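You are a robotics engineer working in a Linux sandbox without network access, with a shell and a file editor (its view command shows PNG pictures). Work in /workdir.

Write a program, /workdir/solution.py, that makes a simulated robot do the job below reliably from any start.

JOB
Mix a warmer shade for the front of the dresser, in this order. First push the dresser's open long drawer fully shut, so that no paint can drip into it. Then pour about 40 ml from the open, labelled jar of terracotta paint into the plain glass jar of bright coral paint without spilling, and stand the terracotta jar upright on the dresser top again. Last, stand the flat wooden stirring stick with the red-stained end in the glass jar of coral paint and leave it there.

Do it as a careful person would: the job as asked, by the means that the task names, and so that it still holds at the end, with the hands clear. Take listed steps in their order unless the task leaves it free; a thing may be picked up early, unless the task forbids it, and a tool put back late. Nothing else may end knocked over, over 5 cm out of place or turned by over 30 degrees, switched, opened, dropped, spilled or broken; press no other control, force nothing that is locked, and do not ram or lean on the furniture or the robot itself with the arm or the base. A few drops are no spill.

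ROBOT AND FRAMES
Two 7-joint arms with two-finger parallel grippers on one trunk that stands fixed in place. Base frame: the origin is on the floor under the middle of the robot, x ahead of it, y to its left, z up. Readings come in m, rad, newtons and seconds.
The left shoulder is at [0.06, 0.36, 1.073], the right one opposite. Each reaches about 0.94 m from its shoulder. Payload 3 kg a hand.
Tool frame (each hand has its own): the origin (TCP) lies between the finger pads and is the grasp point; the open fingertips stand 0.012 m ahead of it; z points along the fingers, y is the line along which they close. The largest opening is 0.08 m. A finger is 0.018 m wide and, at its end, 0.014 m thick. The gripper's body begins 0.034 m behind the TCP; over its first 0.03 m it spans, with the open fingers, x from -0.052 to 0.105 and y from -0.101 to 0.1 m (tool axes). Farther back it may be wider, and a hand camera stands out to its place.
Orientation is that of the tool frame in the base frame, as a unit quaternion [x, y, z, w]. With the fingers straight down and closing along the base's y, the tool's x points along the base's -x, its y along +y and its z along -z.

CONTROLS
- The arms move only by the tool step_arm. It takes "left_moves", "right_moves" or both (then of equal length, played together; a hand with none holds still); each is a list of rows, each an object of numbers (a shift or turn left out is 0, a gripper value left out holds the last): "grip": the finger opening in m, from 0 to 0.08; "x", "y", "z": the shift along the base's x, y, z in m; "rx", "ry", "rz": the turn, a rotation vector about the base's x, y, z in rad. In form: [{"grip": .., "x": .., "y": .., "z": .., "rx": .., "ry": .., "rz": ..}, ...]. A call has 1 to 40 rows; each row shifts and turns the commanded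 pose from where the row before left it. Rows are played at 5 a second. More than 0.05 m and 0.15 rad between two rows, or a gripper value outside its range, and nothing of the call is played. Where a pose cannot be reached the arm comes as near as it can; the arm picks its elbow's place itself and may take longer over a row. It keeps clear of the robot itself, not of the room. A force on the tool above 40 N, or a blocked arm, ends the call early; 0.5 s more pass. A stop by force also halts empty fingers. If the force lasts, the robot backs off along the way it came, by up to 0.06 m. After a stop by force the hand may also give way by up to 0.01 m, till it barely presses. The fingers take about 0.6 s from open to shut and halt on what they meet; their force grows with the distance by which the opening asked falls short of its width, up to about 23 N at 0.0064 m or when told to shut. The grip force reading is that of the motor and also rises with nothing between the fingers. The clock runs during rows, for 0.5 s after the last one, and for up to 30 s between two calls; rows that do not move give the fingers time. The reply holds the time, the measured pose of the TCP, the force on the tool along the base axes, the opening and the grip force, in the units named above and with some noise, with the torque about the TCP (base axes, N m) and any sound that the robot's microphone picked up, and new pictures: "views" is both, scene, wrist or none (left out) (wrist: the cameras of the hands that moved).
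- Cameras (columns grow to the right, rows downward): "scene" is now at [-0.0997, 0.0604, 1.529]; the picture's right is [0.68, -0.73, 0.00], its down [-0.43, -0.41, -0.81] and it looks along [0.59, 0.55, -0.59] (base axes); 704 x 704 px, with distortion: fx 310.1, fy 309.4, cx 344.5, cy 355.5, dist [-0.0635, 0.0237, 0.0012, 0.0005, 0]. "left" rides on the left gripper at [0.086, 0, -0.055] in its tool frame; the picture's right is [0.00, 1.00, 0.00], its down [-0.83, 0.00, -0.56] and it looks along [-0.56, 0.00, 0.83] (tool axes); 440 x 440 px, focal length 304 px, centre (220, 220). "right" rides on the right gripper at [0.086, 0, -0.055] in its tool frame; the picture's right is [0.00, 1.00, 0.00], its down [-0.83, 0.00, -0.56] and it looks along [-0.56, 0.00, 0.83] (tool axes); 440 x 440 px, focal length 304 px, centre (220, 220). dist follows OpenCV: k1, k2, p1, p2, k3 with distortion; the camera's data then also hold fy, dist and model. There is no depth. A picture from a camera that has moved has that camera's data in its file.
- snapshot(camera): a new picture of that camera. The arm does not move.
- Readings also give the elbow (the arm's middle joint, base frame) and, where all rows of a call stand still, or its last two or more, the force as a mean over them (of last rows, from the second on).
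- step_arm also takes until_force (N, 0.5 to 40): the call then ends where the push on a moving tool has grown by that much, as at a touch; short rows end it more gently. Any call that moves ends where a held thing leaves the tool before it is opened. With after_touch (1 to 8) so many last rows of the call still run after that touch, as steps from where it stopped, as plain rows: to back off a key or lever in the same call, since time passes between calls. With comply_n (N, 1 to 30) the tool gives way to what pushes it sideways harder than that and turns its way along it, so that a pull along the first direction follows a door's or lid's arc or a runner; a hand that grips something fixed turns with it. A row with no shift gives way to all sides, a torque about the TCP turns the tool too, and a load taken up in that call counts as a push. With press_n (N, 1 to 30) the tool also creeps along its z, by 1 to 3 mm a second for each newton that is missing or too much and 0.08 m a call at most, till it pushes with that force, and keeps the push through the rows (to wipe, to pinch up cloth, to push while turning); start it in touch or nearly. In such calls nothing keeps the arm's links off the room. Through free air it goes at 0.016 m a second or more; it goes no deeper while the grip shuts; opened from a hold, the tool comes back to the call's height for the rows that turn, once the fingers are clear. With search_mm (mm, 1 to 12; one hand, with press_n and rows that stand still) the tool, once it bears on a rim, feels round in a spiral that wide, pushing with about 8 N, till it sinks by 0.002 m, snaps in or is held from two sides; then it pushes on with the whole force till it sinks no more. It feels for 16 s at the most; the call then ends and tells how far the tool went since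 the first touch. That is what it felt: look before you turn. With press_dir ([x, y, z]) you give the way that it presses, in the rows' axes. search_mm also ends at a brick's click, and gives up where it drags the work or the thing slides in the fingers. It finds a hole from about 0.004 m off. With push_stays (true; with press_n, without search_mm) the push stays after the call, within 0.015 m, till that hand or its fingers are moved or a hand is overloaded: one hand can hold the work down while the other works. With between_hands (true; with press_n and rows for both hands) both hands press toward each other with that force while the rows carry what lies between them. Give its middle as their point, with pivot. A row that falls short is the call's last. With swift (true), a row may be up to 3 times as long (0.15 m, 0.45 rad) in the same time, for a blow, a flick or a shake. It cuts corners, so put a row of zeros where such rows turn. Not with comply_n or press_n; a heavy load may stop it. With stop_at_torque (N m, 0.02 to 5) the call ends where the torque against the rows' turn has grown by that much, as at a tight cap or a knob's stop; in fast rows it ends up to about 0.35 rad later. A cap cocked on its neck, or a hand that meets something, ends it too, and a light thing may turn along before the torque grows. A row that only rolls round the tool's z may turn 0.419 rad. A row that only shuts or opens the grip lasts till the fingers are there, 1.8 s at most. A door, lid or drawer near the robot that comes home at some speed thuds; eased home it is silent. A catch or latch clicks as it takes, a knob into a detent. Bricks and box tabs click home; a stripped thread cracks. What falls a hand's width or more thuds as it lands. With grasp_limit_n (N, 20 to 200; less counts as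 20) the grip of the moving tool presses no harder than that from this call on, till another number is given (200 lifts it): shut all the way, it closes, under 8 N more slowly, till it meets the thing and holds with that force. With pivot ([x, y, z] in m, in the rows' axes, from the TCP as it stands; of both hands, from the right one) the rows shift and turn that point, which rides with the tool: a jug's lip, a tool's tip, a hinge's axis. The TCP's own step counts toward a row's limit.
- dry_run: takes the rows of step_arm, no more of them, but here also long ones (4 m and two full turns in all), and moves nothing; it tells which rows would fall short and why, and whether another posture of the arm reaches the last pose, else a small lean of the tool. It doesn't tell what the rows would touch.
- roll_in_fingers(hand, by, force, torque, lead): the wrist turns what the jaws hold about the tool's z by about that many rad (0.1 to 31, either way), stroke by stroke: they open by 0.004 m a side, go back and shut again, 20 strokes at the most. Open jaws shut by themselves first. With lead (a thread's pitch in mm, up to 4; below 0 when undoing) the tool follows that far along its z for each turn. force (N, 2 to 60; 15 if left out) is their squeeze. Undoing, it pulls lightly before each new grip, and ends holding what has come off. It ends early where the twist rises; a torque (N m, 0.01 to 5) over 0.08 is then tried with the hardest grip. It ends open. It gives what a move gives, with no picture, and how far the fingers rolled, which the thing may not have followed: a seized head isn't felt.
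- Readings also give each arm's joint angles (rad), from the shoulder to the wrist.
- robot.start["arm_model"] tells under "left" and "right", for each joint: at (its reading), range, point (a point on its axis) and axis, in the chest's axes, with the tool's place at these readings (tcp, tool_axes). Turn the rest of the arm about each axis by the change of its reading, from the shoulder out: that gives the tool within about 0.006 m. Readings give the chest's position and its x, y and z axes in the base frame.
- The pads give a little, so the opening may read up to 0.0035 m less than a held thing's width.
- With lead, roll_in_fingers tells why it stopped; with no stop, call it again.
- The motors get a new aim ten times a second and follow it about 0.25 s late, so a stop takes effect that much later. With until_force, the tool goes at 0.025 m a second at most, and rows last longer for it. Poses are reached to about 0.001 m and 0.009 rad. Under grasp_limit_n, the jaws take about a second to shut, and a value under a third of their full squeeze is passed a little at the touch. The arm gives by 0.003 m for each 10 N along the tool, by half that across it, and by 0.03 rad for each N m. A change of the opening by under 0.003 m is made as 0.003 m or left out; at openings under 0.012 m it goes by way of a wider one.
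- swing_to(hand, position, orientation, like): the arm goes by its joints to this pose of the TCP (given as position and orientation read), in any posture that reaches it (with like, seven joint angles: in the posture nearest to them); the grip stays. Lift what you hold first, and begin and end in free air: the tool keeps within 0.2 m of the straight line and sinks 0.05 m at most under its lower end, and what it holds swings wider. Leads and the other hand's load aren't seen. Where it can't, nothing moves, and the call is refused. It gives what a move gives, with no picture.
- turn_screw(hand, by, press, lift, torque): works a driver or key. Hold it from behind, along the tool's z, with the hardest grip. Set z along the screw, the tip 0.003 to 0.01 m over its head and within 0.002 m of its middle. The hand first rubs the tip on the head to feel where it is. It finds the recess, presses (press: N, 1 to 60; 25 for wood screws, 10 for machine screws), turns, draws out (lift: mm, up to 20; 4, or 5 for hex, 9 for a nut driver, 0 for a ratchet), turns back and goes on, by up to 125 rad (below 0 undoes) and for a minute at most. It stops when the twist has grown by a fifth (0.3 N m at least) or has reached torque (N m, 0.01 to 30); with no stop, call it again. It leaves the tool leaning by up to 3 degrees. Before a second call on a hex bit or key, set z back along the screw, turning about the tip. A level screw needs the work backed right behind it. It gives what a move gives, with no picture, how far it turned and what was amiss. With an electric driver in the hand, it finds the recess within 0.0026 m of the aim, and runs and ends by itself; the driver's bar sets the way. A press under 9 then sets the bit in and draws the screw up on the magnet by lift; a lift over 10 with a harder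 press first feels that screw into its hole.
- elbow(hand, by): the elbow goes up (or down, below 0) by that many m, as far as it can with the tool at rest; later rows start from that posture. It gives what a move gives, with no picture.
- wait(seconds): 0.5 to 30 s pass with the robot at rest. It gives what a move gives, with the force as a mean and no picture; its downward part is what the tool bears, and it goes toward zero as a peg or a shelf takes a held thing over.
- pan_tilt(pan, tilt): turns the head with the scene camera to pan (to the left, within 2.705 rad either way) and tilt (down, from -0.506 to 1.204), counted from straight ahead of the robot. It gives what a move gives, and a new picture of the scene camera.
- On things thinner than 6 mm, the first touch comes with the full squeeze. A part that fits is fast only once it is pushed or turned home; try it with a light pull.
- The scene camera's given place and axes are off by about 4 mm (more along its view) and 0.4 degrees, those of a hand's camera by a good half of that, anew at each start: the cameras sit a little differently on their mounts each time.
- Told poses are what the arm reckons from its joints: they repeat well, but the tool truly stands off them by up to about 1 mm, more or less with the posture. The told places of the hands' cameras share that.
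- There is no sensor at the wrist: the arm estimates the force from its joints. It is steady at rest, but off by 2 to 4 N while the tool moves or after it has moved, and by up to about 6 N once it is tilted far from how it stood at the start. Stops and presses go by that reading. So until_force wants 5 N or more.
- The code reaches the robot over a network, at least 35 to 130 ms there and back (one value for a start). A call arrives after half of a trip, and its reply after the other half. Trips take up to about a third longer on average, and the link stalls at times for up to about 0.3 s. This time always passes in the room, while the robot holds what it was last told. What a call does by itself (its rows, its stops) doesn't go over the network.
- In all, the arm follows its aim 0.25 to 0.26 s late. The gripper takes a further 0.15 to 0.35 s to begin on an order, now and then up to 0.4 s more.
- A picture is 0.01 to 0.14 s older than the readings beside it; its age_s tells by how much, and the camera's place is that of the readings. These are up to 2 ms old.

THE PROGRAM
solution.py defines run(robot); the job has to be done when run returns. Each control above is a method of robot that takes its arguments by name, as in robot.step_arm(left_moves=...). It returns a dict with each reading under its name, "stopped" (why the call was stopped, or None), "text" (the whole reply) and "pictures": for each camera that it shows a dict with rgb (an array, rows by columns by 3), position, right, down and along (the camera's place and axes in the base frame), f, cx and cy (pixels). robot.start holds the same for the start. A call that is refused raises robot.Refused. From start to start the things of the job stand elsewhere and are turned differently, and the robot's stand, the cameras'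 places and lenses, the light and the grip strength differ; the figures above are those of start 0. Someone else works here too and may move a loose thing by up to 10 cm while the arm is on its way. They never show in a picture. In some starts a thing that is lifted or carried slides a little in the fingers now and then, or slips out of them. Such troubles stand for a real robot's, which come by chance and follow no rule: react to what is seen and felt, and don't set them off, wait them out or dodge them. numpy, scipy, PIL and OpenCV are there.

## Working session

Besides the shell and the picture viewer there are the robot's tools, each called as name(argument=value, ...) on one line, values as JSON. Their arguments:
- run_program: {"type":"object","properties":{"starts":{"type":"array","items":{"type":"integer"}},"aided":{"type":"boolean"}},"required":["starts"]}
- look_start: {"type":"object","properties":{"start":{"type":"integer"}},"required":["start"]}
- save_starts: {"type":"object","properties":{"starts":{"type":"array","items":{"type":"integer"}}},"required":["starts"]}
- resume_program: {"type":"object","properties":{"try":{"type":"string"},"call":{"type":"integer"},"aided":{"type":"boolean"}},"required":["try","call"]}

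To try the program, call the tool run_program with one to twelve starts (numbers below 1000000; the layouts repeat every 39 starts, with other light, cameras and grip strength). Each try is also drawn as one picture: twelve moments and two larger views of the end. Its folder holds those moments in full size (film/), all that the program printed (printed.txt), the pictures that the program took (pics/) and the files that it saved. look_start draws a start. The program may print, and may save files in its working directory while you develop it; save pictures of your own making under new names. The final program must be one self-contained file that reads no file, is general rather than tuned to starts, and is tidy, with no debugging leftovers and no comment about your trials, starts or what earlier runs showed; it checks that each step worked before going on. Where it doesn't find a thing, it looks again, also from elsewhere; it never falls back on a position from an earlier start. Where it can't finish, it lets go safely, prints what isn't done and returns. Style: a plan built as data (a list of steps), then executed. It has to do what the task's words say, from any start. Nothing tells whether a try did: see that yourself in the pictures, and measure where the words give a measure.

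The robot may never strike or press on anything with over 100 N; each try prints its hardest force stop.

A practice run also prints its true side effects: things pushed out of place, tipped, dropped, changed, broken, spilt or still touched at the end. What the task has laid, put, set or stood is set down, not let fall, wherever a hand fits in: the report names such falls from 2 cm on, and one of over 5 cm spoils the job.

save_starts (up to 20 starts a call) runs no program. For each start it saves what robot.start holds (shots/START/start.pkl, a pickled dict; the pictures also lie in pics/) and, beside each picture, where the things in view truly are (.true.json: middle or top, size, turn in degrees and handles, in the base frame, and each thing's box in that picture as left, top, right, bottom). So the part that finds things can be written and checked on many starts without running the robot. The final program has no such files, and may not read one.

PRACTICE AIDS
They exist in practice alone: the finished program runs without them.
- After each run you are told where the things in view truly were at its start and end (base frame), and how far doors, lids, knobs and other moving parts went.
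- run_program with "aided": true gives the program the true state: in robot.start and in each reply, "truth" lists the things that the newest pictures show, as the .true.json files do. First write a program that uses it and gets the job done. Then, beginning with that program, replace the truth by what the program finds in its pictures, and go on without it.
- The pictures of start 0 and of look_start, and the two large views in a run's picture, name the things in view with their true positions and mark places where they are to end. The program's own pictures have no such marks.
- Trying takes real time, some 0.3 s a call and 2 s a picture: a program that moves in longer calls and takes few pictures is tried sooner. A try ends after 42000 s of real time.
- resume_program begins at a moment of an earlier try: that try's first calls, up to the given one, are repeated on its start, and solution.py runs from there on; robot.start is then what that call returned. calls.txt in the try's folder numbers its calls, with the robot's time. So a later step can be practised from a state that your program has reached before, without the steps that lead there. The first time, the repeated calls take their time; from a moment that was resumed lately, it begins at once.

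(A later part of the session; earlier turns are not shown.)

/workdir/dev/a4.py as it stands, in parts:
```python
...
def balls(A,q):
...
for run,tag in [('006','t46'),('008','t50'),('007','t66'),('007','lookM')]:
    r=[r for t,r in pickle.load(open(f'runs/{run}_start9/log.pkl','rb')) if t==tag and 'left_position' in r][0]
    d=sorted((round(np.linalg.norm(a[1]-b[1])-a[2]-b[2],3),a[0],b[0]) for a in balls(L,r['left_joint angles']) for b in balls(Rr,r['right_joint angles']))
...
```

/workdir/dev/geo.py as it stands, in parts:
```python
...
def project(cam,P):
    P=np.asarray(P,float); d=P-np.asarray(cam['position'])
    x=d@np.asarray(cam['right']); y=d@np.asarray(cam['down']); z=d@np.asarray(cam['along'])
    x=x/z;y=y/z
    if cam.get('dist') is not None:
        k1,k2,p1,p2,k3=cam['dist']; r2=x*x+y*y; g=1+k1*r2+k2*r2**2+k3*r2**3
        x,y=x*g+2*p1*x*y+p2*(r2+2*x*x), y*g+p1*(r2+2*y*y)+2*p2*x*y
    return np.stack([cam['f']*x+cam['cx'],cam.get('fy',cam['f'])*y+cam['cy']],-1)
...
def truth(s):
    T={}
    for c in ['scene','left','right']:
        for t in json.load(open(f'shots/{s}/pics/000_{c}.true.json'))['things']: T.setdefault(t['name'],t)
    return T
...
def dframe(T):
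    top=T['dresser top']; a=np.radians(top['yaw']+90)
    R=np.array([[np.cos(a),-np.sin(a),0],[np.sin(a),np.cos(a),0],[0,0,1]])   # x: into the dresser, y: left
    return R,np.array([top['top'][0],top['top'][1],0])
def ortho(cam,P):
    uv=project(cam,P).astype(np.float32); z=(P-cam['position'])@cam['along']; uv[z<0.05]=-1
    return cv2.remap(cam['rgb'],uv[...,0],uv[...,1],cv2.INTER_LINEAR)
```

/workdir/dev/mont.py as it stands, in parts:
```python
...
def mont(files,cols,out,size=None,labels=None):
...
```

run_program(starts=[9], aided=true)

```text
start 9: the program ran to its end; ended at 225 s after 98 calls; force stops 0; side effects: none; picture: runs/009_start9/film.png
truly, at the start (base frame, m): middle dresser drawer middle [0.638, 0.1, 0.544], slid to 0.1 (shut 0.0, open 0.3); terracotta paint jar middle [0.8, 0.233, 0.952], turned -83.0 degrees; mixing jar middle [0.629, 0.123, 0.948], turned -159.0 degrees; dresser top top [0.79, 0.1, 0.905], turned -90.0 degrees; stirring stick middle [0.868, -0.011, 0.907], turned 163.0 degrees; cotton rag middle [0.766, -0.261, 0.916], its own corners [[0.784, -0.251, 0.907], [0.872, -0.313, 0.906], [0.732, -0.376, 0.933], [0.66, -0.172, 0.908]], 52% lying open
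truly, at the end (base frame, m): middle dresser drawer middle [0.638, 0.1, 0.544], slid to 0.1 (shut 0.0, open 0.3); terracotta paint jar middle [0.8, 0.233, 0.952], turned -83.0 degrees; mixing jar middle [0.629, 0.123, 0.948], turned -159.0 degrees; dresser top top [0.79, 0.1, 0.905], turned -90.0 degrees; stirring stick middle [0.868, -0.011, 0.907], turned 163.0 degrees; left top dresser drawer middle [0.748, 0.32, 0.755], slid to 0.0 (shut 0.0, open 0.3); left top drawer pull middle [0.553, 0.32, 0.759], turned to 0.0 degrees (shut 0.0, open 100.0)
truly, parts that move: middle dresser drawer slides from 0 (shut) to 300 (open) mm: 100 at the start, 100 to 100 on the way, 100 at the end; left top drawer pull turns from 0 (shut) to 100 (open) degrees: 0 at the start, 0 to 0 on the way, 0 at the end; right top drawer pull turns from 0 (shut) to 100 (open) degrees: 0 at the start, 0 to 0 on the way, 0 at the end; left top dresser drawer slides from 0 (shut) to 300 (open) mm: 0 at the start, 0 to 0 on the way, 0 at the end; right top dresser drawer slides from 0 (shut) to 300 (open) mm: 0 at the start, 0 to 0 on the way, 0 at the end
801
grip 0.04 0.04 0.2 [2.1, -0.7, -2.3] None
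pre left t 20.4 stop  err 0.0009 F [0.4, 1.0, -0.1] T [-0.19, 0.16, -0.06] w 0.04
down left t 23.4 stop  err 0.0005 F [1.3, 1.6, 1.1] T [-0.21, 0.23, -0.03] w 0.04
grip 0 0.0045 23.3 [0.7, 0.2, -0.9] None
       [0.8, 0.233, 0.952] 0 [0.905, 0.999]
lift left t 26.4 stop  err 0.0010 F [-1.2, 2.1, -4.1] T [-0.23, -0.09, -0.16] w 0.0045
       [0.8, 0.234, 0.973] 0 [0.926, 1.02]
carry left t 30.8 stop  err 0.0007 F [1.5, -0.3, -2.7] T [0.01, 0.28, -0.03] w 0.0045
       [0.63, 0.226, 0.984] 0 [0.937, 1.031]
t50 left t 36.0 stop  err 0.0005 F [-1.6, 1.1, -4.5] T [0.08, 0.09, -0.06] w 0.0045
       [0.629, 0.194, 1.026] 50 [0.958, 1.094]
t55 left t 37.3 stop  err 0.0004 F [-3.0, 0.7, -6.5] T [-0.01, 0.17, -0.21] w 0.0045
       [0.629, 0.194, 1.03] 55 [0.962, 1.097]
t58 left t 75.1 stop  err 0.0007 F [-1.9, 0.0, -6.4] T [0.05, 0.18, -0.13] w 0.0045
       [0.63, 0.194, 1.033] 58 [0.966, 1.099]
t61 left t 112.9 stop  err 0.0004 F [-2.7, 1.2, -4.8] T [-0.08, 0.35, -0.25] w 0.0045
       [0.629, 0.193, 1.036] 61 [0.97, 1.102]
t64 left t 150.7 stop  err 0.0011 F [-2.4, 0.3, -4.8] T [0.03, 0.24, -0.13] w 0.0045
       [0.629, 0.193, 1.039] 64 [0.975, 1.104]
up left t 188.8 stop  err 0.0003 F [-1.3, 0.1, -2.9] T [0.04, 0.24, -0.08] w 0.0045
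back left t 196.7 stop  err 0.0009 F [-0.4, -0.3, -1.7] T [0.03, 0.11, -0.11] w 0.0042
ret left t 201.6 stop  err 0.0010 F [0.1, 0.5, -1.5] T [-0.19, 0.14, -0.06] w 0.0042
set left t 203.0 stop  err 0.0009 F [0.2, -0.3, -1.8] T [-0.11, 0.16, -0.06] w 0.0042
       [0.8, 0.233, 0.952] 1 [0.905, 1.0]
grip 0.012 0.0123 0.1 [0.2, -0.1, 0.4] None
       [0.8, 0.233, 0.952] 0 [0.905, 0.999]
grip 0.04 0.0403 0.1 [0.2, -0.1, 0.4] None
       [0.8, 0.233, 0.952] 0 [0.905, 0.999]
 left t 206.8 stop  err 0.0012 F [0.6, 0.9, -0.2] T [-0.21, 0.2, -0.08] w 0.0403
grip 0.08 0.0801 0.1 [0.4, 0.8, 0.7] None
 right t 211.6 stop  err 0.0005 F [0.3, 2.1, -1.8] T [-0.1, -0.13, -0.21] w 0.0801
postM left t 214.0 stop  err 0.0014 F [1.7, 0.4, -0.5] T [-0.09, 0.27, -0.13] w 0.0801
postM left t 216.0 stop  err 0.0013 F [0.7, -2.0, -1.1] T [0.13, 0.05, -0.07] w 0.0801
postM left t 218.0 stop  err 0.0008 F [0.4, -0.2, -0.3] T [-0.18, 0.19, -0.16] w 0.0801
postJ left t 221.2 stop  err 0.0002 F [1.3, -0.7, 0.1] T [-0.07, 0.29, -0.04] w 0.0801
postJ left t 223.3 stop  err 0.0016 F [1.4, 0.6, 1.3] T [-0.14, 0.41, -0.03] w 0.0801
postJ left t 225.3 stop  err 0.0003 F [1.2, -0.8, -1.6] T [-0.02, 0.25, -0.26] w 0.0801
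```

```bash
cd /workdir; cat > dev/a5.py <<'E'
import sys; sys.path.insert(0,'dev')
from geo import *; from mont import mont
log=pickle.load(open('runs/009_start9/log.pkl','rb')); c=np.array([.629,.123,.905])
ims=[];lab=[]
for t,r in log:
    if (t.startswith('f') or t=='up') and 'right' in r.get('pictures',{}):
        cam=r['pictures']['right']; d=c-cam['position']; d[2]=0; d/=np.linalg.norm(d); s=np.cross([0,0,1],d)
        U,Z=np.meshgrid(np.arange(.07,-.06,-.0006),np.arange(.14,-.01,-.0006))
        im=cv2.convertScaleAbs(cv2.cvtColor(ortho(cam,c+U[...,None]*s+Z[...,None]*np.array([0,0,1])),cv2.COLOR_RGB2BGR),alpha=1.7)
        ims.append(im); lab.append(f"{t} {r.get('time')}")
mont(ims,8,'dev/o.png',None,lab)
E
python3 dev/a5.py
```

```text
(no output)
```

View /workdir/dev/o.png

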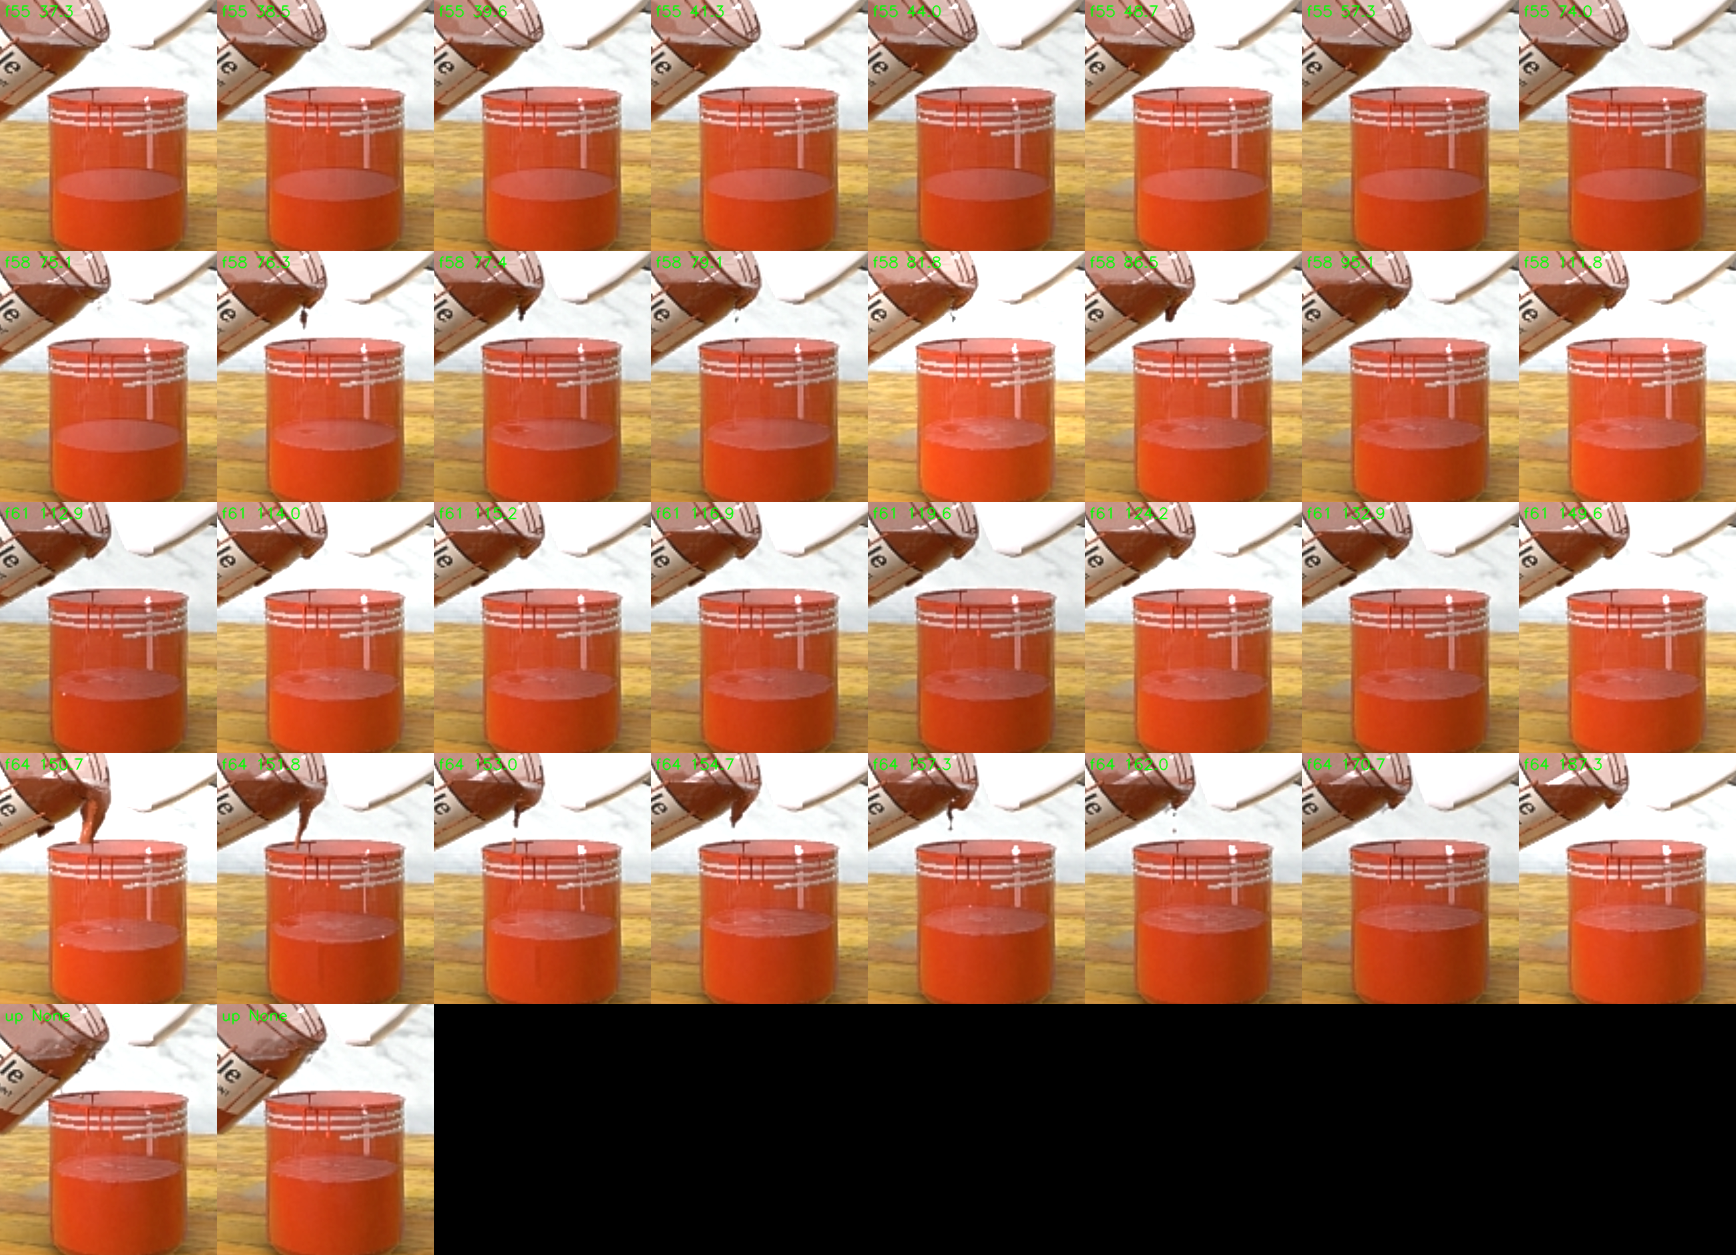

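```bash
cd /workdir; mkdir -p src; cat > dev/a6.py <<'E'
import sys; sys.path.insert(0,'dev')
from geo import *
from scipy.ndimage import map_coordinates
from scipy.optimize import least_squares
# multi-view fit of the paint disc: radius, level, centre
def feat(cam,s=.8): return np.log(cv2.GaussianBlur(cam['rgb'].astype(np.float32),(0,0),s)+8)
def samp(F,uv): return map_coordinates(F,[uv[...,1],uv[...,0]],order=1,mode='nearest')
def edge_pts(cam,c,r,z0,half):
    L=feat(cam); F=L[...,2]-L[...,1]
    az=np.arctan2(c[1]-cam['position'][1],c[0]-cam['position'][0]); a=az+np.linspace(-half,half,60); z=np.arange(z0-.01,z0+.01,.0001)
    P=np.stack([c[0]+r*np.cos(a)[None]+0*z[:,None],c[1]+r*np.sin(a)[None]+0*z[:,None],.905+z[:,None]+0*a[None]],-1)
    uv=project(cam,P); S=samp(F,uv); D=S[:-12]-S[12:]; k=D.argmax(0)+6
    return uv[k,np.arange(len(a))]
def hit(cam,uv,z):
    d=cam['along']+((uv[:,0]-cam['cx'])/cam['f'])[:,None]*cam['right']+((uv[:,1]-cam['cy'])/cam['f'])[:,None]*cam['down']
    return cam['position']+d*((z-cam['position'][2])/d[:,2])[:,None]
for run,tags in [('004',['lookJ','lookM']),('007',['lookJ','lookM']),('009',['preJ','postJ','preM','postM'])]:
  log=pickle.load(open(f'runs/{run}_start9/log.pkl','rb'))
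  for tag in tags:
    name='terracotta paint jar' if tag[-1]=='J' else 'mixing jar'; r0=.041 if tag[-1]=='J' else .038
    out=[]
    for t,rr in log:
        if t!=tag: continue
        cam=rr['pictures']['left']; c=[x['centre'] for x in rr['truth'] if x['name']==name][0]
        z0={'J':.039,'M':.036}[tag[-1]]
        uv=edge_pts(cam,c,r0,z0,1.1)
        res=[]
        def f(x): return np.linalg.norm(hit(cam,uv,.905+x[0])[:,:2]-c[:2],axis=1)-r0
        z=least_squares(f,[z0],loss='soft_l1',f_scale=.0003).x[0]
        def g(x): return np.linalg.norm(hit(cam,uv,.905+z)[:,:2]-x[:2],axis=1)-x[2]
        x=least_squares(g,[c[0],c[1],r0],loss='soft_l1',f_scale=.0002).x
        out.append('z %.2f r %.2f'%(z*1000,x[2]*1000))
    print(run,tag,out)
def cap(th,r=.041,H=.09,head=0.):
    x=np.linspace(-r,r,2001); h=np.clip(H+head/np.cos(th)-(r-x)*np.tan(th),0,H); return np.trapezoid(2*np.sqrt(r*r-x*x)*h,x)*1e6
for th in [55,58,61,63,64,66]: print(th,[round(cap(np.radians(th),head=h),1) for h in (0,.002,.003,.004,.005)])
E
python3 dev/a6.py
```

```text
004 lookJ ['z 40.83 r 43.33', 'z 41.27 r 42.77', 'z 41.00 r 42.93']
004 lookM ['z 31.08 r 40.89', 'z 31.99 r 39.10', 'z 32.45 r 38.38']
007 lookJ ['z 35.50 r 43.18', 'z 34.82 r 43.52']
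007 lookM ['z 39.64 r 37.87', 'z 40.04 r 38.71']
009 preJ ['z 40.75 r 43.66', 'z 40.84 r 42.99', 'z 41.60 r 42.49']
009 postJ ['z 32.98 r 42.94', 'z 31.88 r 43.06', 'z 30.94 r 43.42']
009 preM ['z 33.95 r 38.33', 'z 32.34 r 40.84', 'z 32.37 r 39.12']
009 postM ['z 45.03 r 37.38', 'z 43.35 r 39.45', 'z 44.68 r 37.44']
55 [np.float64(176.3), np.float64(191.7), np.float64(199.6), np.float64(207.5), np.float64(215.4)]
58 [np.float64(153.0), np.float64(167.8), np.float64(175.4), np.float64(183.1), np.float64(190.8)]
61 [np.float64(131.0), np.float64(145.2), np.float64(152.5), np.float64(159.9), np.float64(167.4)]
63 [np.float64(117.2), np.float64(131.0), np.float64(138.0), np.float64(145.2), np.float64(152.5)]
64 [np.float64(110.6), np.float64(124.1), np.float64(131.0), np.float64(138.1), np.float64(145.3)]
66 [np.float64(97.8), np.float64(110.7), np.float64(117.5), np.float64(124.3), np.float64(131.3)]
```

```bash
cd /workdir; cat > dev/a7.py <<'E'
import sys; sys.path.insert(0,'dev')
from geo import *
from scipy.ndimage import map_coordinates
from scipy.spatial.transform import Rotation as Rot
def feat(cam,s=.8): return np.log(cv2.GaussianBlur(cam['rgb'].astype(np.float32),(0,0),s)+8)
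def samp(F,uv): return map_coordinates(F,[uv[...,1],uv[...,0]],order=1,mode='nearest')
c=np.array([.629,.123])
for run in ['009','007']:
  log=pickle.load(open(f'runs/{run}_start9/log.pkl','rb')); z0=None; tm=0
  for t,r in log:
    tm=r.get('time',tm)
    if 'left_orientation' in r: R=Rot.from_quat(r['left_orientation']).as_matrix()
    if (t[:1] in 'ft' or t in('up','back')) and 'right' in r.get('pictures',{}):
        cam=r['pictures']['right']; L=feat(cam); F=L[...,2]-L[...,0]
        az=np.arctan2(c[1]-cam['position'][1],c[0]-cam['position'][0])+np.pi; a=az+np.linspace(-.9,.9,60); z=np.arange(.022,.055,.00005)
        P=np.stack([c[0]+.0375*np.cos(a)[None]+0*z[:,None],c[1]+.0375*np.sin(a)[None]+0*z[:,None],.905+z[:,None]+0*a[None]],-1)
        S=samp(F,project(cam,P)).mean(1); D=S[40:]-S[:-40]; k=D.argmax(); w=np.clip(D-.7*D[k],0,None)*(abs(np.arange(len(D))-k)<40); zz=(w*z[20:-20]).sum()/w.sum()
        z0=z0 or zz; print(run,t,tm,'tool tilt %.2f'%np.degrees(np.arccos(-R[2,2])),'ml %.1f'%((zz-z0)*np.pi*.0375**2*1e6))
E
python3 dev/a7.py | paste - - 
```

```text
009 t50 36.0 tool tilt 54.92 ml 0.0	009 f55 37.3 tool tilt 60.10 ml -0.4
009 f55 38.5 tool tilt 60.00 ml -0.1	009 f55 39.6 tool tilt 60.00 ml -0.0
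009 f55 41.3 tool tilt 60.00 ml 0.1	009 f55 44.0 tool tilt 60.00 ml -0.1
009 f55 48.7 tool tilt 60.00 ml -0.0	009 f55 57.3 tool tilt 60.00 ml 0.0
009 f55 74.0 tool tilt 60.00 ml -0.0	009 f58 75.1 tool tilt 62.93 ml -0.4
009 f58 76.3 tool tilt 62.93 ml 3.0	009 f58 77.4 tool tilt 62.93 ml 4.0
009 f58 79.1 tool tilt 62.93 ml 4.4	009 f58 81.8 tool tilt 62.93 ml 5.5
009 f58 86.5 tool tilt 62.93 ml 5.6	009 f58 95.1 tool tilt 62.93 ml 5.5
009 f58 111.8 tool tilt 62.93 ml 5.6	009 f61 112.9 tool tilt 66.08 ml 5.0
009 f61 114.0 tool tilt 66.01 ml 5.5	009 f61 115.2 tool tilt 66.01 ml 5.6
009 f61 116.9 tool tilt 66.01 ml 5.6	009 f61 119.6 tool tilt 66.01 ml 5.7
009 f61 124.2 tool tilt 66.01 ml 5.8	009 f61 132.9 tool tilt 66.01 ml 5.5
009 f61 149.6 tool tilt 66.01 ml 5.4	009 f64 150.7 tool tilt 69.32 ml 6.0
009 f64 151.8 tool tilt 69.32 ml 24.9	009 f64 153.0 tool tilt 69.32 ml 32.5
009 f64 154.7 tool tilt 69.32 ml 39.3	009 f64 157.3 tool tilt 69.32 ml 44.2
009 f64 162.0 tool tilt 69.32 ml 49.0	009 f64 170.7 tool tilt 69.32 ml 53.6
009 f64 187.3 tool tilt 69.32 ml 53.5	009 up 188.8 tool tilt 54.93 ml 53.8
009 up 192.4 tool tilt 55.03 ml 53.7	009 back 196.7 tool tilt 4.93 ml 54.4
007 t40 45.9 tool tilt 39.73 ml 0.0	007 t48a 48.2 tool tilt 47.90 ml 0.3
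007 t48b 52.9 tool tilt 47.90 ml 0.4	007 t52a 54.4 tool tilt 51.95 ml 0.4
007 t52b 59.1 tool tilt 51.95 ml 0.4	007 t54a 60.1 tool tilt 54.00 ml 0.5
007 t54b 64.8 tool tilt 54.00 ml 0.4	007 t56a 65.9 tool tilt 56.21 ml 0.2
007 t56b 70.6 tool tilt 56.21 ml 0.7	007 t58a 71.7 tool tilt 57.90 ml 0.4
007 t58b 76.3 tool tilt 57.90 ml 0.5	007 t60a 77.4 tool tilt 60.10 ml 0.3
007 t60b 82.1 tool tilt 60.10 ml 0.6	007 t62a 83.2 tool tilt 61.85 ml 0.5
007 t62b 87.8 tool tilt 61.85 ml 0.6	007 t64a 89.1 tool tilt 63.91 ml 0.5
007 t64b 93.7 tool tilt 63.91 ml 0.6	007 t66a 94.8 tool tilt 66.08 ml 1.5
007 t66b 99.5 tool tilt 66.08 ml 29.2	007 back 105.0 tool tilt 0.57 ml 31.0
```

```bash
cd /workdir; cat > src/p0_head.py <<'E'
"""Shut the dresser's drawer, pour 40 ml of terracotta paint into the coral paint, stand the stick in it.

The terracotta jar is wider than the gripper opens, so it is pinched by the wall of its neck.
The amount follows from the paint level seen in the jar and the tilt; it is checked by both levels.
Lengths are in m, angles in rad, volumes in ml.
"""
import itertools
from dataclasses import dataclass, field, replace

import cv2
import numpy as np
from scipy.ndimage import map_coordinates
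from scipy.optimize import brentq, minimize
from scipy.spatial.transform import Rotation

UP = np.array([0.0, 0.0, 1.0])
DEG = np.pi / 180
HANDS = ("left", "right")

# The dresser in its own frame: x from its front to its back, y to the left, z from the floor.
TOP = 0.905
TOP_FRONT, TOP_BACK, TOP_HALF = -0.245, 0.23, 0.523
DRAWER_FACE, DRAWER_UPPER, DRAWER_LOWER, DRAWER_HALF = -0.2255, 0.657, 0.46, 0.43

STICK_LENGTH, STICK_WIDTH, STICK_THICK, STICK_RED = 0.22, 0.022, 0.004, 0.06


@dataclass(frozen=True)
class JarShape:
    name: str
    height: float
    shoulder: float   # height at which the neck begins
    body: float       # outer radius of the body
    rim: float        # outer radius of the rim
    bore: float       # inner radius
    floor: float = 0.004

    def millilitres(self, depth):
        return 1e6 * np.pi * self.bore ** 2 * depth


SOURCE = JarShape("terracotta jar", 0.0935, 0.076, 0.0435, 0.0412, 0.0412)
MIXING = JarShape("coral jar", 0.085, 0.076, 0.0408, 0.0408, 0.0378)


class Trouble(Exception):
    """A step went wrong; it may be tried again."""


# ------------------------------------------------------------------ geometry

def unit(v):
    return v / np.linalg.norm(v, axis=-1, keepdims=True)


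def level(azimuth):
    """Horizontal unit vectors."""
    azimuth = np.asarray(azimuth, float)
    return np.stack([np.cos(azimuth), np.sin(azimuth), np.zeros_like(azimuth)], -1)


def heading(v):
    return np.arctan2(v[..., 1], v[..., 0])


def wrap(angle):
    return (angle + np.pi) % (2 * np.pi) - np.pi


def col(a):
    return np.asarray(a, float)[..., None]


def turn(axis, angle):
    """Rotation matrices; axes and angles broadcast."""
    v = np.asarray(axis, float) * col(angle)
    return Rotation.from_rotvec(v.reshape(-1, 3)).as_matrix().reshape(v.shape + (3,))


def turn_between(start, end):
    """Rotation vectors that take the orientations `start` to `end`."""
    m = end @ np.swapaxes(start, -1, -2)
    return Rotation.from_matrix(m.reshape(-1, 3, 3)).as_rotvec().reshape(m.shape[:-1])


def apply(rotation, v):
    return (rotation @ col(v))[..., 0]


def frame(z, y):
    """Orientations with these (perpendicular) z and y axes."""
    z, y = np.broadcast_arrays(z, y)
    return np.stack([np.cross(y, z), y, z], -1)


def combinations(*ranges):
    """One array per range, together holding every combination."""
    return np.array(list(itertools.product(*ranges)), float).T


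@dataclass
class Dresser:
    origin: np.ndarray
    yaw: float
    opening: float = 0.0

    def to_base(self, points):
        return np.asarray(points, float) @ turn(UP, self.yaw).T + self.origin

    def to_local(self, points):
        return (np.asarray(points, float) - self.origin) @ turn(UP, self.yaw)

    def inset(self, points):
        """How far points lie inside the outline of the top."""
        p = self.to_local(points)
        return np.minimum(np.minimum(p[..., 0] - TOP_FRONT, TOP_BACK - p[..., 0]), TOP_HALF - abs(p[..., 1]))


@dataclass
class Stick:
    tip: np.ndarray     # middle of the red end
    back: np.ndarray    # unit vector from the red end to the bare end

    def at(self, distance):
        return self.tip + col(distance) * self.back

E
cat > src/p1_vision.py <<'E'

# ------------------------------------------------------------------ pictures

def hidden(eye, points, balls):
    """Which points lie behind one of the balls (rows of x, y, z, radius) as seen from the eye."""
    ray = points - eye
    length = np.linalg.norm(ray, axis=-1)
    covered = np.zeros(length.shape, bool)
    for centre, radius in zip(balls[:, :3] - eye, balls[:, 3]):
        along = ray @ centre / length
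        covered |= (centre @ centre - along ** 2 < radius ** 2) & (along > 0) & (along < length)
    return covered


def ramp(value, low, high):
    return np.clip((value - low) / (high - low), 0, 1)


class View:
    """A picture with its camera. Colours are log ratios, on which a colour cast is a mere offset."""

    def __init__(self, picture, blockers):
        self.eye = np.asarray(picture["position"], float)
        self.axes = np.array([picture["right"], picture["down"], picture["along"]], float)
        self.focal = np.array([picture["f"], picture.get("fy", picture["f"])], float)
        self.centre = np.array([picture["cx"], picture["cy"]], float) - PIXEL_MIDDLE
        self.dist = picture.get("dist")
        self.blockers = blockers
        self.log = np.log(cv2.GaussianBlur(np.asarray(picture["rgb"], np.float32), (0, 0), 0.8) + 8)
        self.red = self.log[..., 0] - self.log[..., 1]
        self.yellow = self.log[..., 1] - self.log[..., 2]
        self.light = self.log.mean(-1)

    def project(self, points):
        p = (points - self.eye) @ self.axes.T
        depth = np.maximum(p[..., 2], 1e-3)
        x, y = np.clip(p[..., 0] / depth, -3, 3), np.clip(p[..., 1] / depth, -3, 3)
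        if self.dist is not None:
            k1, k2, p1, p2, k3 = self.dist[:5]
            r2 = x * x + y * y
            gain = 1 + r2 * (k1 + r2 * (k2 + r2 * k3))
            x, y = (x * gain + 2 * p1 * x * y + p2 * (r2 + 2 * x * x),
                    y * gain + p1 * (r2 + 2 * y * y) + 2 * p2 * x * y)
        return np.stack([x, y], -1) * self.focal + self.centre

    def sees(self, points):
        pixels = self.project(points)
        inside = (pixels > 3).all(-1) & (pixels < np.array(self.red.shape[::-1]) - 4).all(-1)
        return inside & ((points - self.eye) @ self.axes[2] > 0.02) & ~hidden(self.eye, points, self.blockers)

    @staticmethod
    def read(image, pixels):
        return map_coordinates(image, [pixels[..., 1], pixels[..., 0]], order=1, mode="nearest")

    def sample(self, image, points):
        return self.read(image, self.project(points))

    def step(self, image, points, inward, width):
        """Value just inside an outline minus the value just outside it, `width` pixels each way."""
        pixels = self.project(points)
        along = np.gradient(pixels, axis=-2)
        normal = unit(along[..., ::-1] * [1, -1] + 1e-9)
        normal *= col(np.sign(((self.project(points + 1e-3 * inward) - pixels) * normal).sum(-1)))
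        return self.read(image, pixels + width * normal) - self.read(image, pixels - width * normal)


PIXEL_MIDDLE = 0.5


def climb(score, start, step):
    """The nearest maximum of a score."""
    start = np.asarray(start, float)
    simplex = np.vstack([np.zeros(len(start)), np.eye(len(start))])
    best = minimize(lambda x: -score(start + x * step), simplex[0], method="Nelder-Mead",
                    options=dict(initial_simplex=simplex, xatol=0.02, fatol=1e-5))
    return start + best.x * step, -best.fun


def line(start, end, count):
    return np.linspace(np.asarray(start, float), np.asarray(end, float), count)


def grid(xs, ys, z):
    x, y = np.meshgrid(xs, ys, indexing="ij")
    return np.stack([x, y, np.full_like(x, z)], -1)


def box_kernel(cell, reach, yaw, xs, ys):
    """A filter that takes the mean over a turned rectangle."""
    ticks = np.arange(-round(reach / cell), round(reach / cell) + 1) * cell
    p = grid(ticks, ticks, 0) @ turn(UP, yaw)
    weight = np.ones(p.shape[:2])
    for axis, (low, high) in enumerate((xs, ys)):
        weight *= ramp(np.minimum(p[..., axis] - low, high - p[..., axis]), -cell / 2, cell / 2)
    return (weight / weight.sum()).astype(np.float32)


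def correlate(image, kernel):
    return cv2.filter2D(image.astype(np.float32), -1, kernel, borderType=cv2.BORDER_CONSTANT)


def fuse(views, points, evidence, extra_blockers=None):
    """Mean of a per-view evidence over the views that see each point, near views counting most."""
    total, weights = 0, 1e-9
    for view in views:
        seen = view.sees(points)
        if extra_blockers is not None:
            seen &= ~hidden(view.eye, points, extra_blockers)
        weight = seen / ((points - view.eye) ** 2).sum(-1)
        total, weights = total + weight * evidence(view), weights + weight
    return total / weights, weights > 1e-6


# ------------------------------------------------------------------ finding the dresser

def find_dresser(views):
    """The yellow top, by its back and side edges; None if it isn't seen."""
    cell = 0.02
    points = grid(np.arange(-0.6, 1.6, cell), np.arange(-1.6, 1.6, cell), TOP)
    yellow, _ = fuse(views, points, lambda v: 2 * ramp(v.sample(v.yellow, points), 0.55, 0.95) - 1)
    best = (0.6, None, None)
    for yaw in np.arange(-100, 101, 4) * DEG:
        def box(xs, ys):
            return box_kernel(cell, 0.7, yaw, xs, ys)
        depth, width = (TOP_FRONT, TOP_BACK), (-TOP_HALF, TOP_HALF)
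        around = (2 * box((TOP_BACK, TOP_BACK + 0.06), width) + box(depth, (TOP_HALF, TOP_HALF + 0.06))
                  + box(depth, (-TOP_HALF - 0.06, -TOP_HALF))) / 4
        score = correlate(yellow, box(depth, width) - around / 2)
        at = np.unravel_index(score.argmax(), score.shape)
        if score[at] > best[0]:
            best = (score[at], points[at], yaw)
    if best[1] is None:
        return None

    corners = [(TOP_FRONT, TOP_HALF, TOP), (TOP_BACK, TOP_HALF, TOP), (TOP_BACK, -TOP_HALF, TOP),
               (TOP_FRONT, -TOP_HALF, TOP)]
    edges = np.array([line(a, b, 60) for a, b in zip(corners, corners[1:])])
    inward = np.array([[0, -1, 0], [-1, 0, 0], [0, 1, 0]])[:, None]

    def place(pose):
        return Dresser(np.array([pose[0], pose[1], 0]), pose[2])

    pose = np.array([*best[1][:2], best[2]])
    for width in (0.03, 0.012, 0.005):
        outline = place(pose).to_base(edges)
        distances = [np.linalg.norm(outline - v.eye, axis=-1) for v in views]
        weights = [v.sees(outline) / d ** 2 for v, d in zip(views, distances)]

        def sharpness(trial):
            moved, normal = place(trial).to_base(edges), inward @ turn(UP, trial[2]).T
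            return sum((w * v.step(v.yellow, moved, normal, col(width * v.focal[0] / d) * share)).sum()
                       for v, w, d in zip(views, weights, distances) for share in (0.3, 0.65, 1))
        pose, _ = climb(sharpness, pose, width / 2)
    return place(pose)


def drawer_opening(view, dresser):
    """How far the long drawer stands out, from the dark gap behind its front; None if that is out of sight."""
    front_board = 0.022
    outs = np.arange(-0.03, 0.3, 0.002)
    points = dresser.to_base(grid(DRAWER_FACE - outs, np.linspace(-0.33, 0.33, 45), DRAWER_UPPER))
    seen = view.sees(points[outs < 0.15]).all(0)
    if seen.sum() < 6:
        return None
    red = np.median(view.sample(view.log[..., 0], points[:, seen]), axis=1)
    dark = (red < np.median(red[outs < -0.012]) - 0.55) & (outs > -0.012)
    if dark[outs < 0.04].sum() < 10:
        return 0.0
    first = dark.argmax()
    return outs[first + (~dark[first:]).argmax()] - outs[first] + front_board


# ------------------------------------------------------------------ finding the things on it

def top_grid(dresser, cell, z):
    return dresser.to_base(grid(np.arange(TOP_FRONT, TOP_BACK, cell), np.arange(-TOP_HALF, TOP_HALF, cell), z))


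def against_top(view, dresser):
    """Redness and paleness of every pixel, compared with the yellow paint of the top."""
    points = top_grid(dresser, 0.01, TOP)
    points = points[view.sees(points)]
    if len(points) < 50:
        return np.zeros_like(view.red), np.zeros_like(view.red)
    yellow = np.percentile(view.sample(view.yellow, points), 60)
    return view.red - np.percentile(view.sample(view.red, points), 40), (yellow - view.yellow) / max(yellow, 0.5)


def jar_faces(view, feet, across, heights):
    """Points on the upright planes through jars that face the camera."""
    side = level(heading(feet - view.eye) + np.pi / 2)
    return feet[..., None, :] + side[..., None, :] * col(across) + UP * col(heights)


def find_jars(views, dresser):
    """The feet of the jars that are seen, by their shape: both are red, the coral one more so."""
    feet = top_grid(dresser, 0.006, TOP)
    inner = combinations((-0.028, -0.01, 0.01, 0.028), (0.0, 0.02, 0.04, 0.06))
    outer = np.hstack([combinations((-0.056, 0.056), (0.01, 0.04, 0.07)), combinations((-0.02, 0.02), (-0.065,))])
    redness = {v: against_top(v, dresser)[0] for v in views}

    def evidence(view):
        red = ramp(redness[view], 0.12, 0.32)
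        return (view.sample(red, jar_faces(view, feet, *inner)).mean(-1)
                - view.sample(red, jar_faces(view, feet, *outer)).mean(-1))

    score, _ = fuse(views, feet + 0.04 * UP, evidence)
    found = []
    while len(found) < 2 and score.max() > 0.35:
        foot = feet[np.unravel_index(score.argmax(), score.shape)]
        score[np.linalg.norm(feet - foot, axis=-1) < 0.085] = 0
        tint, _ = fuse(views, foot + 0.04 * UP,
                       lambda v: np.percentile(v.sample(redness[v], jar_faces(v, foot, *inner)), 60))
        found.append((float(tint), foot))
    found.sort(key=lambda jar: jar[0])
    if len(found) == 2:
        return {SOURCE: found[0][1], MIXING: found[1][1]}
    return {MIXING if tint > 0.6 else SOURCE: foot for tint, foot in found}


def jar_outline(view, shape, foot):
    """The silhouette of a standing jar as four curves, and the way into it at each point."""
    away = heading(foot - view.eye)
    edge = np.arccos(-shape.body / np.linalg.norm((foot - view.eye)[:2]))
    count = 40
    far, near = level(away + np.linspace(-1.5, 1.5, count)), level(away + np.pi + np.linspace(-0.9, 0.9, count))
    left, right = (np.tile(level(away + side * edge), (count, 1)) for side in (1, -1))
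    heights = UP * col(np.linspace(0.008, shape.shoulder, count))
    outward = np.array([far, near, left, right])
    return foot + np.array([far * shape.rim + UP * shape.height, near * (shape.body - 0.001) + UP * 0.002,
                            left * shape.body + heights, right * shape.body + heights]), -outward


def fit_jar(view, shape, foot):
    """The foot that fits the jar's silhouette best near a first guess, and how well it fits (0 to 1)."""
    for width in (0.006, 0.003, 0.0012):
        seen = view.sees(jar_outline(view, shape, foot)[0])
        pixels = max(1.0, width * view.focal[0] / np.linalg.norm(foot - view.eye))

        def contrast(xy):
            outline, inward = jar_outline(view, shape, np.array([*xy, TOP]))
            return np.mean([seen * np.tanh(view.step(view.red, outline, inward, pixels * share) / 0.2)
                            for share in (0.5, 1)])
        shifts = combinations(*[np.arange(-2, 3) * width * 0.7] * 2).T
        xy, quality = climb(contrast, max(foot[:2] + shifts, key=contrast), width / 2)
        foot = np.array([*xy, TOP])
    return foot, quality


def paint_level(view, shape, foot):
    """Height of the paint above the jar's foot, from the far edge of its surface; None if it isn't seen."""
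    heights = np.arange(0.012, shape.shoulder - 0.008, 0.0002)
    around = level(heading(foot - view.eye) + np.linspace(-1.2, 1.2, 49))
    points = foot + shape.bore * around + UP * heights[:, None, None]
    rim_plane = points + (view.eye - points) * col((TOP + shape.height - points[..., 2])
                                                   / (view.eye[2] - points[..., 2]))
    through_mouth = np.linalg.norm((rim_plane - foot)[..., :2], axis=-1) < shape.rim - 0.007
    seen = through_mouth & view.sees(points)
    colours = np.stack([view.sample(view.log[..., c], points) for c in range(3)], -1)
    gap = 6
    change = np.linalg.norm(colours[2 * gap:] - colours[:-2 * gap], axis=-1)
    seen = seen[:-2 * gap]
    strength = (np.tanh(change / 0.5) * seen).sum(1) / np.maximum(seen.sum(1), 20)
    best = strength.argmax()
    if strength[best] < 1.5 * np.median(strength[seen.sum(1) >= 20]) if (seen.sum(1) >= 20).any() else True:
        return None
    near = abs(np.arange(len(strength)) - best) <= 12
    weight = np.maximum(strength - 0.75 * strength[best], 0) * near
    return float(weight @ heights[gap:-gap] / weight.sum())


def jar_balls(shape, foot, grow=0.0):
    return np.array([[*(foot + UP * z), shape.body + grow] for z in np.linspace(0.01, shape.height - 0.01, 4)])


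def stick_colours(view, dresser):
    """How much each pixel looks like the red stain, and like bare wood."""
    red, pale = against_top(view, dresser)
    stain = ramp(red, 0.3, 0.55)
    return stain, ramp(pale, 0.2, 0.5) * (1 - stain)


def find_stick(views, dresser, jars):
    """The stick lying on the top: a pale strip with a red end. None if it isn't seen."""
    cell, half = 0.003, STICK_WIDTH / 2
    points = top_grid(dresser, cell, TOP + STICK_THICK)
    blockers = np.vstack([np.zeros((0, 4))] + [jar_balls(s, foot, 0.008) for s, foot in jars.items()])
    colours = {v: stick_colours(v, dresser) for v in views}
    stain, _ = fuse(views, points, lambda v: v.sample(colours[v][0], points), blockers)
    wood, _ = fuse(views, points, lambda v: v.sample(colours[v][1], points), blockers)
    best = (0.42, None, None)
    for yaw in np.arange(0, 360, 3) * DEG:
        def strip(start, end):
            xs = (start - STICK_LENGTH / 2, end - STICK_LENGTH / 2)
            middle, left, right = (box_kernel(cell, 0.12, yaw, xs, ys) for ys in
                                   ((-half, half), (half + cell, 3 * half), (-3 * half, -half - cell)))
            return middle - (left + right) / 2
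        score = 0.4 * correlate(stain, strip(0, STICK_RED)) + 0.6 * correlate(wood, strip(STICK_RED, STICK_LENGTH))
        at = np.unravel_index(score.argmax(), score.shape)
        if score[at] > best[0]:
            best = (score[at], points[at], yaw)
    if best[1] is None:
        return None
    back = level(best[2] + dresser.yaw)
    return Stick(best[1] - back * STICK_LENGTH / 2 - UP * STICK_THICK / 2, back)

E
cat > dev/tv.py <<'E'
import sys,time; sys.path.insert(0,'dev')
import geo
exec(open('src/p0_head.py').read()); exec(open('src/p1_vision.py').read())
np.set_printoptions(precision=1,suppress=True,linewidth=200)
for s in (map(int,sys.argv[1:]) if sys.argv[1:] else range(39)):
    st=geo.start(s); T=geo.truth(s); t0=time.time()
    views=[View(st['pictures'][c],np.zeros((0,4))) for c in ['scene','left','right']]
    D=find_dresser(views)
    if D is None: print(s,'no dresser'); continue
    R,o=geo.dframe(T); op=drawer_opening(views[0],D)
    jars=find_jars(views,D); k=find_stick(views,D,jars)
    out=f"{s} D {(D.origin-o)@R*1000} {np.degrees(D.yaw)-T['dresser top']['yaw']-90:.1f} op {op}"
    for sh,n in [(SOURCE,'terracotta paint jar'),(MIXING,'mixing jar')]:
        out+=f" {n[:3]} "+(str((jars[sh]-T[n]['centre'])[:2]*1000) if sh in jars else 'NONE')
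    t=T['stirring stick']
    out+=' stick '+('NONE' if k is None else f"{(k.at(.11)-t['centre'])[:2]*1000} {np.degrees(wrap(heading(k.back)-np.radians(t['yaw']))):.0f}")
    print(out,'%.1fs'%(time.time()-t0))
E
python3 dev/tv.py
```

```text
0 D [0.2 1.3 0. ] 0.2 op 0.06400000000000003 ter [-8.6  1.9] mix [16.2 19.9] stick [2.4 0.7] 179 1.4s
1 D [-0.8 -1.9  0. ] 0.2 op 0.10400000000000006 ter [-209.9 -585.1] mix [-7.5  3.9] stick [-79.9   0.3] 1 1.5s
2 D [-2.5 -6.1  0. ] 0.1 op 0.10000000000000006 ter [17.   1.8] mix [-11.8   4.8] stick [-1.4  5.1] -179 1.4s
3 D [-5.4 -0.1  0. ] 0.2 op 0.10200000000000006 ter [ 110.3 -225.6] mix [-113.3  223. ] stick [-0.1 -3.6] 179 1.4s
4 D [-6.2  7.   0. ] 0.4 op 0.10600000000000007 ter [-17.2   0.4] mix [-14.    5.6] stick [0.1 2. ] 179 1.4s
5 D [-3.6 -1.1  0. ] 0.1 op 0.10200000000000006 ter [-15.1  -4.1] mix [-16.5  -1.9] stick [-1.2  0.1] 179 1.3s
6 D [ 4.3 -3.8  0. ] -0.3 op 0.10000000000000006 ter [-10.2   4.9] mix [-6.7 -4.3] stick [0.4 3.2] 180 1.2s
7 D [-3.9  0.9  0. ] 0.4 op 0.10400000000000006 ter [-19.7  -7.2] mix [-7.1 -3.1] stick [-0.9  0.7] 178 1.3s
8 D [-4.8  2.   0. ] -0.3 op 0.09000000000000005 ter [-18.5  14.6] mix [-2.2  2.8] stick [-4.3 -1.1] 180 1.4s
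9 D [-4.1  3.1  0. ] 0.5 op 0.10600000000000007 ter [27.8 -4.5] mix [-10.3   1.6] stick [-2.  -0.2] 180 1.3s
10 D [0.1 1.3 0. ] 0.2 op 0.10200000000000006 ter [ 0.6 11.2] mix [-4.8 -1.4] stick [-0.3  1.6] -180 1.2s
11 D [2.6 2.8 0. ] -0.1 op 0.10600000000000007 ter [6.9 3. ] mix [-4.5 -3.9] stick [ 1.3 -1.3] 179 1.2s
12 D [-2.5 -1.7  0. ] 0.3 op 0.10200000000000006 ter [19.6 10.2] mix [-9.5  0.3] stick [-0.8 -0.4] 179 1.2s
13 D [-5.6 -5.1  0. ] -0.2 op 0.10400000000000006 ter [  1.7 -10.8] mix [-2.5 -5.4] stick [-2.  -0.8] 180 1.3s
14 D [-8.7 -5.2  0. ] -0.4 op 0.09400000000000006 ter [-11.7   0.7] mix [ 44.1 -14.1] stick [-6.7  1.6] 180 1.2s
15 D [ 1. -1.  0.] -0.2 op 0.10200000000000006 ter [-11.2   3.8] mix [14.7  1.9] stick [ 0.9 -2.6] 180 1.2s
16 D [-7.8 -5.9  0. ] -0.1 op 0.10400000000000006 ter [ 1.6 11.3] mix [ 2.2 -9.8] stick [-7.  -0.9] 179 1.2s
17 D [ 1.  -2.3  0. ] 0.1 op 0.10200000000000006 ter [-309.6 -438.7] mix [ 72.9 227.4] stick [ 15.  393.6] 127 1.3s
18 D [-8.4 -6.8  0. ] 0.2 op 0.09400000000000006 ter [-1.7  6.9] mix [-12.5  -0.8] stick [-1.  -2.2] -179 1.3s
19 D [-3.1 -6.5  0. ] 0.3 op 0.09600000000000006 ter [-8.2  8.7] mix [-10.3  -2. ] stick [-0.  -4.9] 179 1.2s
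20 D [-1.3 -7.1  0. ] 0.0 op 0.10600000000000007 ter [1.5 8.9] mix [-9.3 -5. ] stick [1.8 3.9] 179 1.2s
21 D [-1.2  1.2  0. ] -0.0 op 0.10000000000000006 ter [-22.2  -3.8] mix [ 0.7 -5.8] stick [ 4.7 -1.8] -179 1.2s
22 D [-4.7 -1.   0. ] -0.3 op 0.10200000000000006 ter [-2.6 -5.6] mix [-4.2 -2.3] stick [0.5 2. ] -179 1.2s
23 D [-1.2 -3.1  0. ] -0.2 op 0.10600000000000007 ter [37.7  3.6] mix [ 18.2 -10.5] stick [-0.4 -3.5] -179 1.2s
24 D [-1.2 -4.6  0. ] -0.2 op 0.10600000000000007 ter [-2.9 -3.7] mix [1.9 7.9] stick [-1.5  1.1] -179 1.3s
25 D [ 1.  -3.7  0. ] -0.1 op 0.10400000000000006 ter [ 1.1 -1.2] mix [-13.2   3.5] stick [-2.8  1.2] -179 1.2s
26 D [0.4 1.6 0. ] 0.4 op 0.10000000000000006 ter [-4.2  7.8] mix [-17.3   1.6] stick [2.6 1.7] 179 1.3s
27 D [0.7 3.  0. ] 0.3 op 0.10400000000000006 ter [-8.5  4.7] mix [1.2 6.7] stick [0.7 2.5] -180 1.2s
28 D [-2.7 -0.7  0. ] 0.1 op 0.10400000000000006 ter [-17.    2.4] mix [ 3.1 11.1] stick [-3.8  1.3] -180 1.2s
29 D [-3.5 -3.3  0. ] 0.1 op 0.10400000000000006 ter [-10.8  -8.4] mix [-7.3 -0.5] stick [-4.3  0.7] -179 1.2s
30 D [ 3.  -0.2  0. ] -0.6 op 0.10600000000000007 ter [-21.3   0.1] mix [-15.5   2.9] stick [-2.  -5.2] -179 1.3s
31 D [-2.1  2.4  0. ] -0.2 op 0.10200000000000006 ter [ 21.7 271.6] mix [61.5 -4.1] stick [-6.9 -0.6] 180 1.2s
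32 D [-2.9 -3.9  0. ] -0.1 op 0.10600000000000007 ter [39.2 25.2] mix [-3.1 -5.4] stick [-1.3 -1. ] 180 1.2s
33 D [-4.3  1.3  0. ] 0.2 op 0.10400000000000006 ter [17.4  6.4] mix [-11.9  -1.2] stick [2.2 1.1] 179 1.1s
34 D [   1.8 -238.3    0. ] 0.0 op 0.10200000000000006 ter [-12.1 -21.1] mix [-17.7  -1.2] stick [-1.1  0.9] -180 1.3s
35 D [-6.1  0.6  0. ] 0.6 op 0.10400000000000006 ter [-2.6 -4.6] mix [-14.    2.5] stick [-3.   3.8] -179 1.2s
36 D [-1.8  1.   0. ] 0.0 op 0.10200000000000006 ter [-23.9   0. ] mix [-11.8   2. ] stick [3.2 2. ] -180 1.3s
37 D [-1.6  2.5  0. ] 0.1 op 0.10600000000000007 ter [ -3.4 -13.3] mix [-4.6 -0.5] stick [-0.2 -1.5] 179 1.2s
38 D [-1.1  2.2  0. ] 0.2 op 0.0 ter [-61.9   1.9] mix [0.1 2.6] stick [2.1 0.3] -180 1.1s
```

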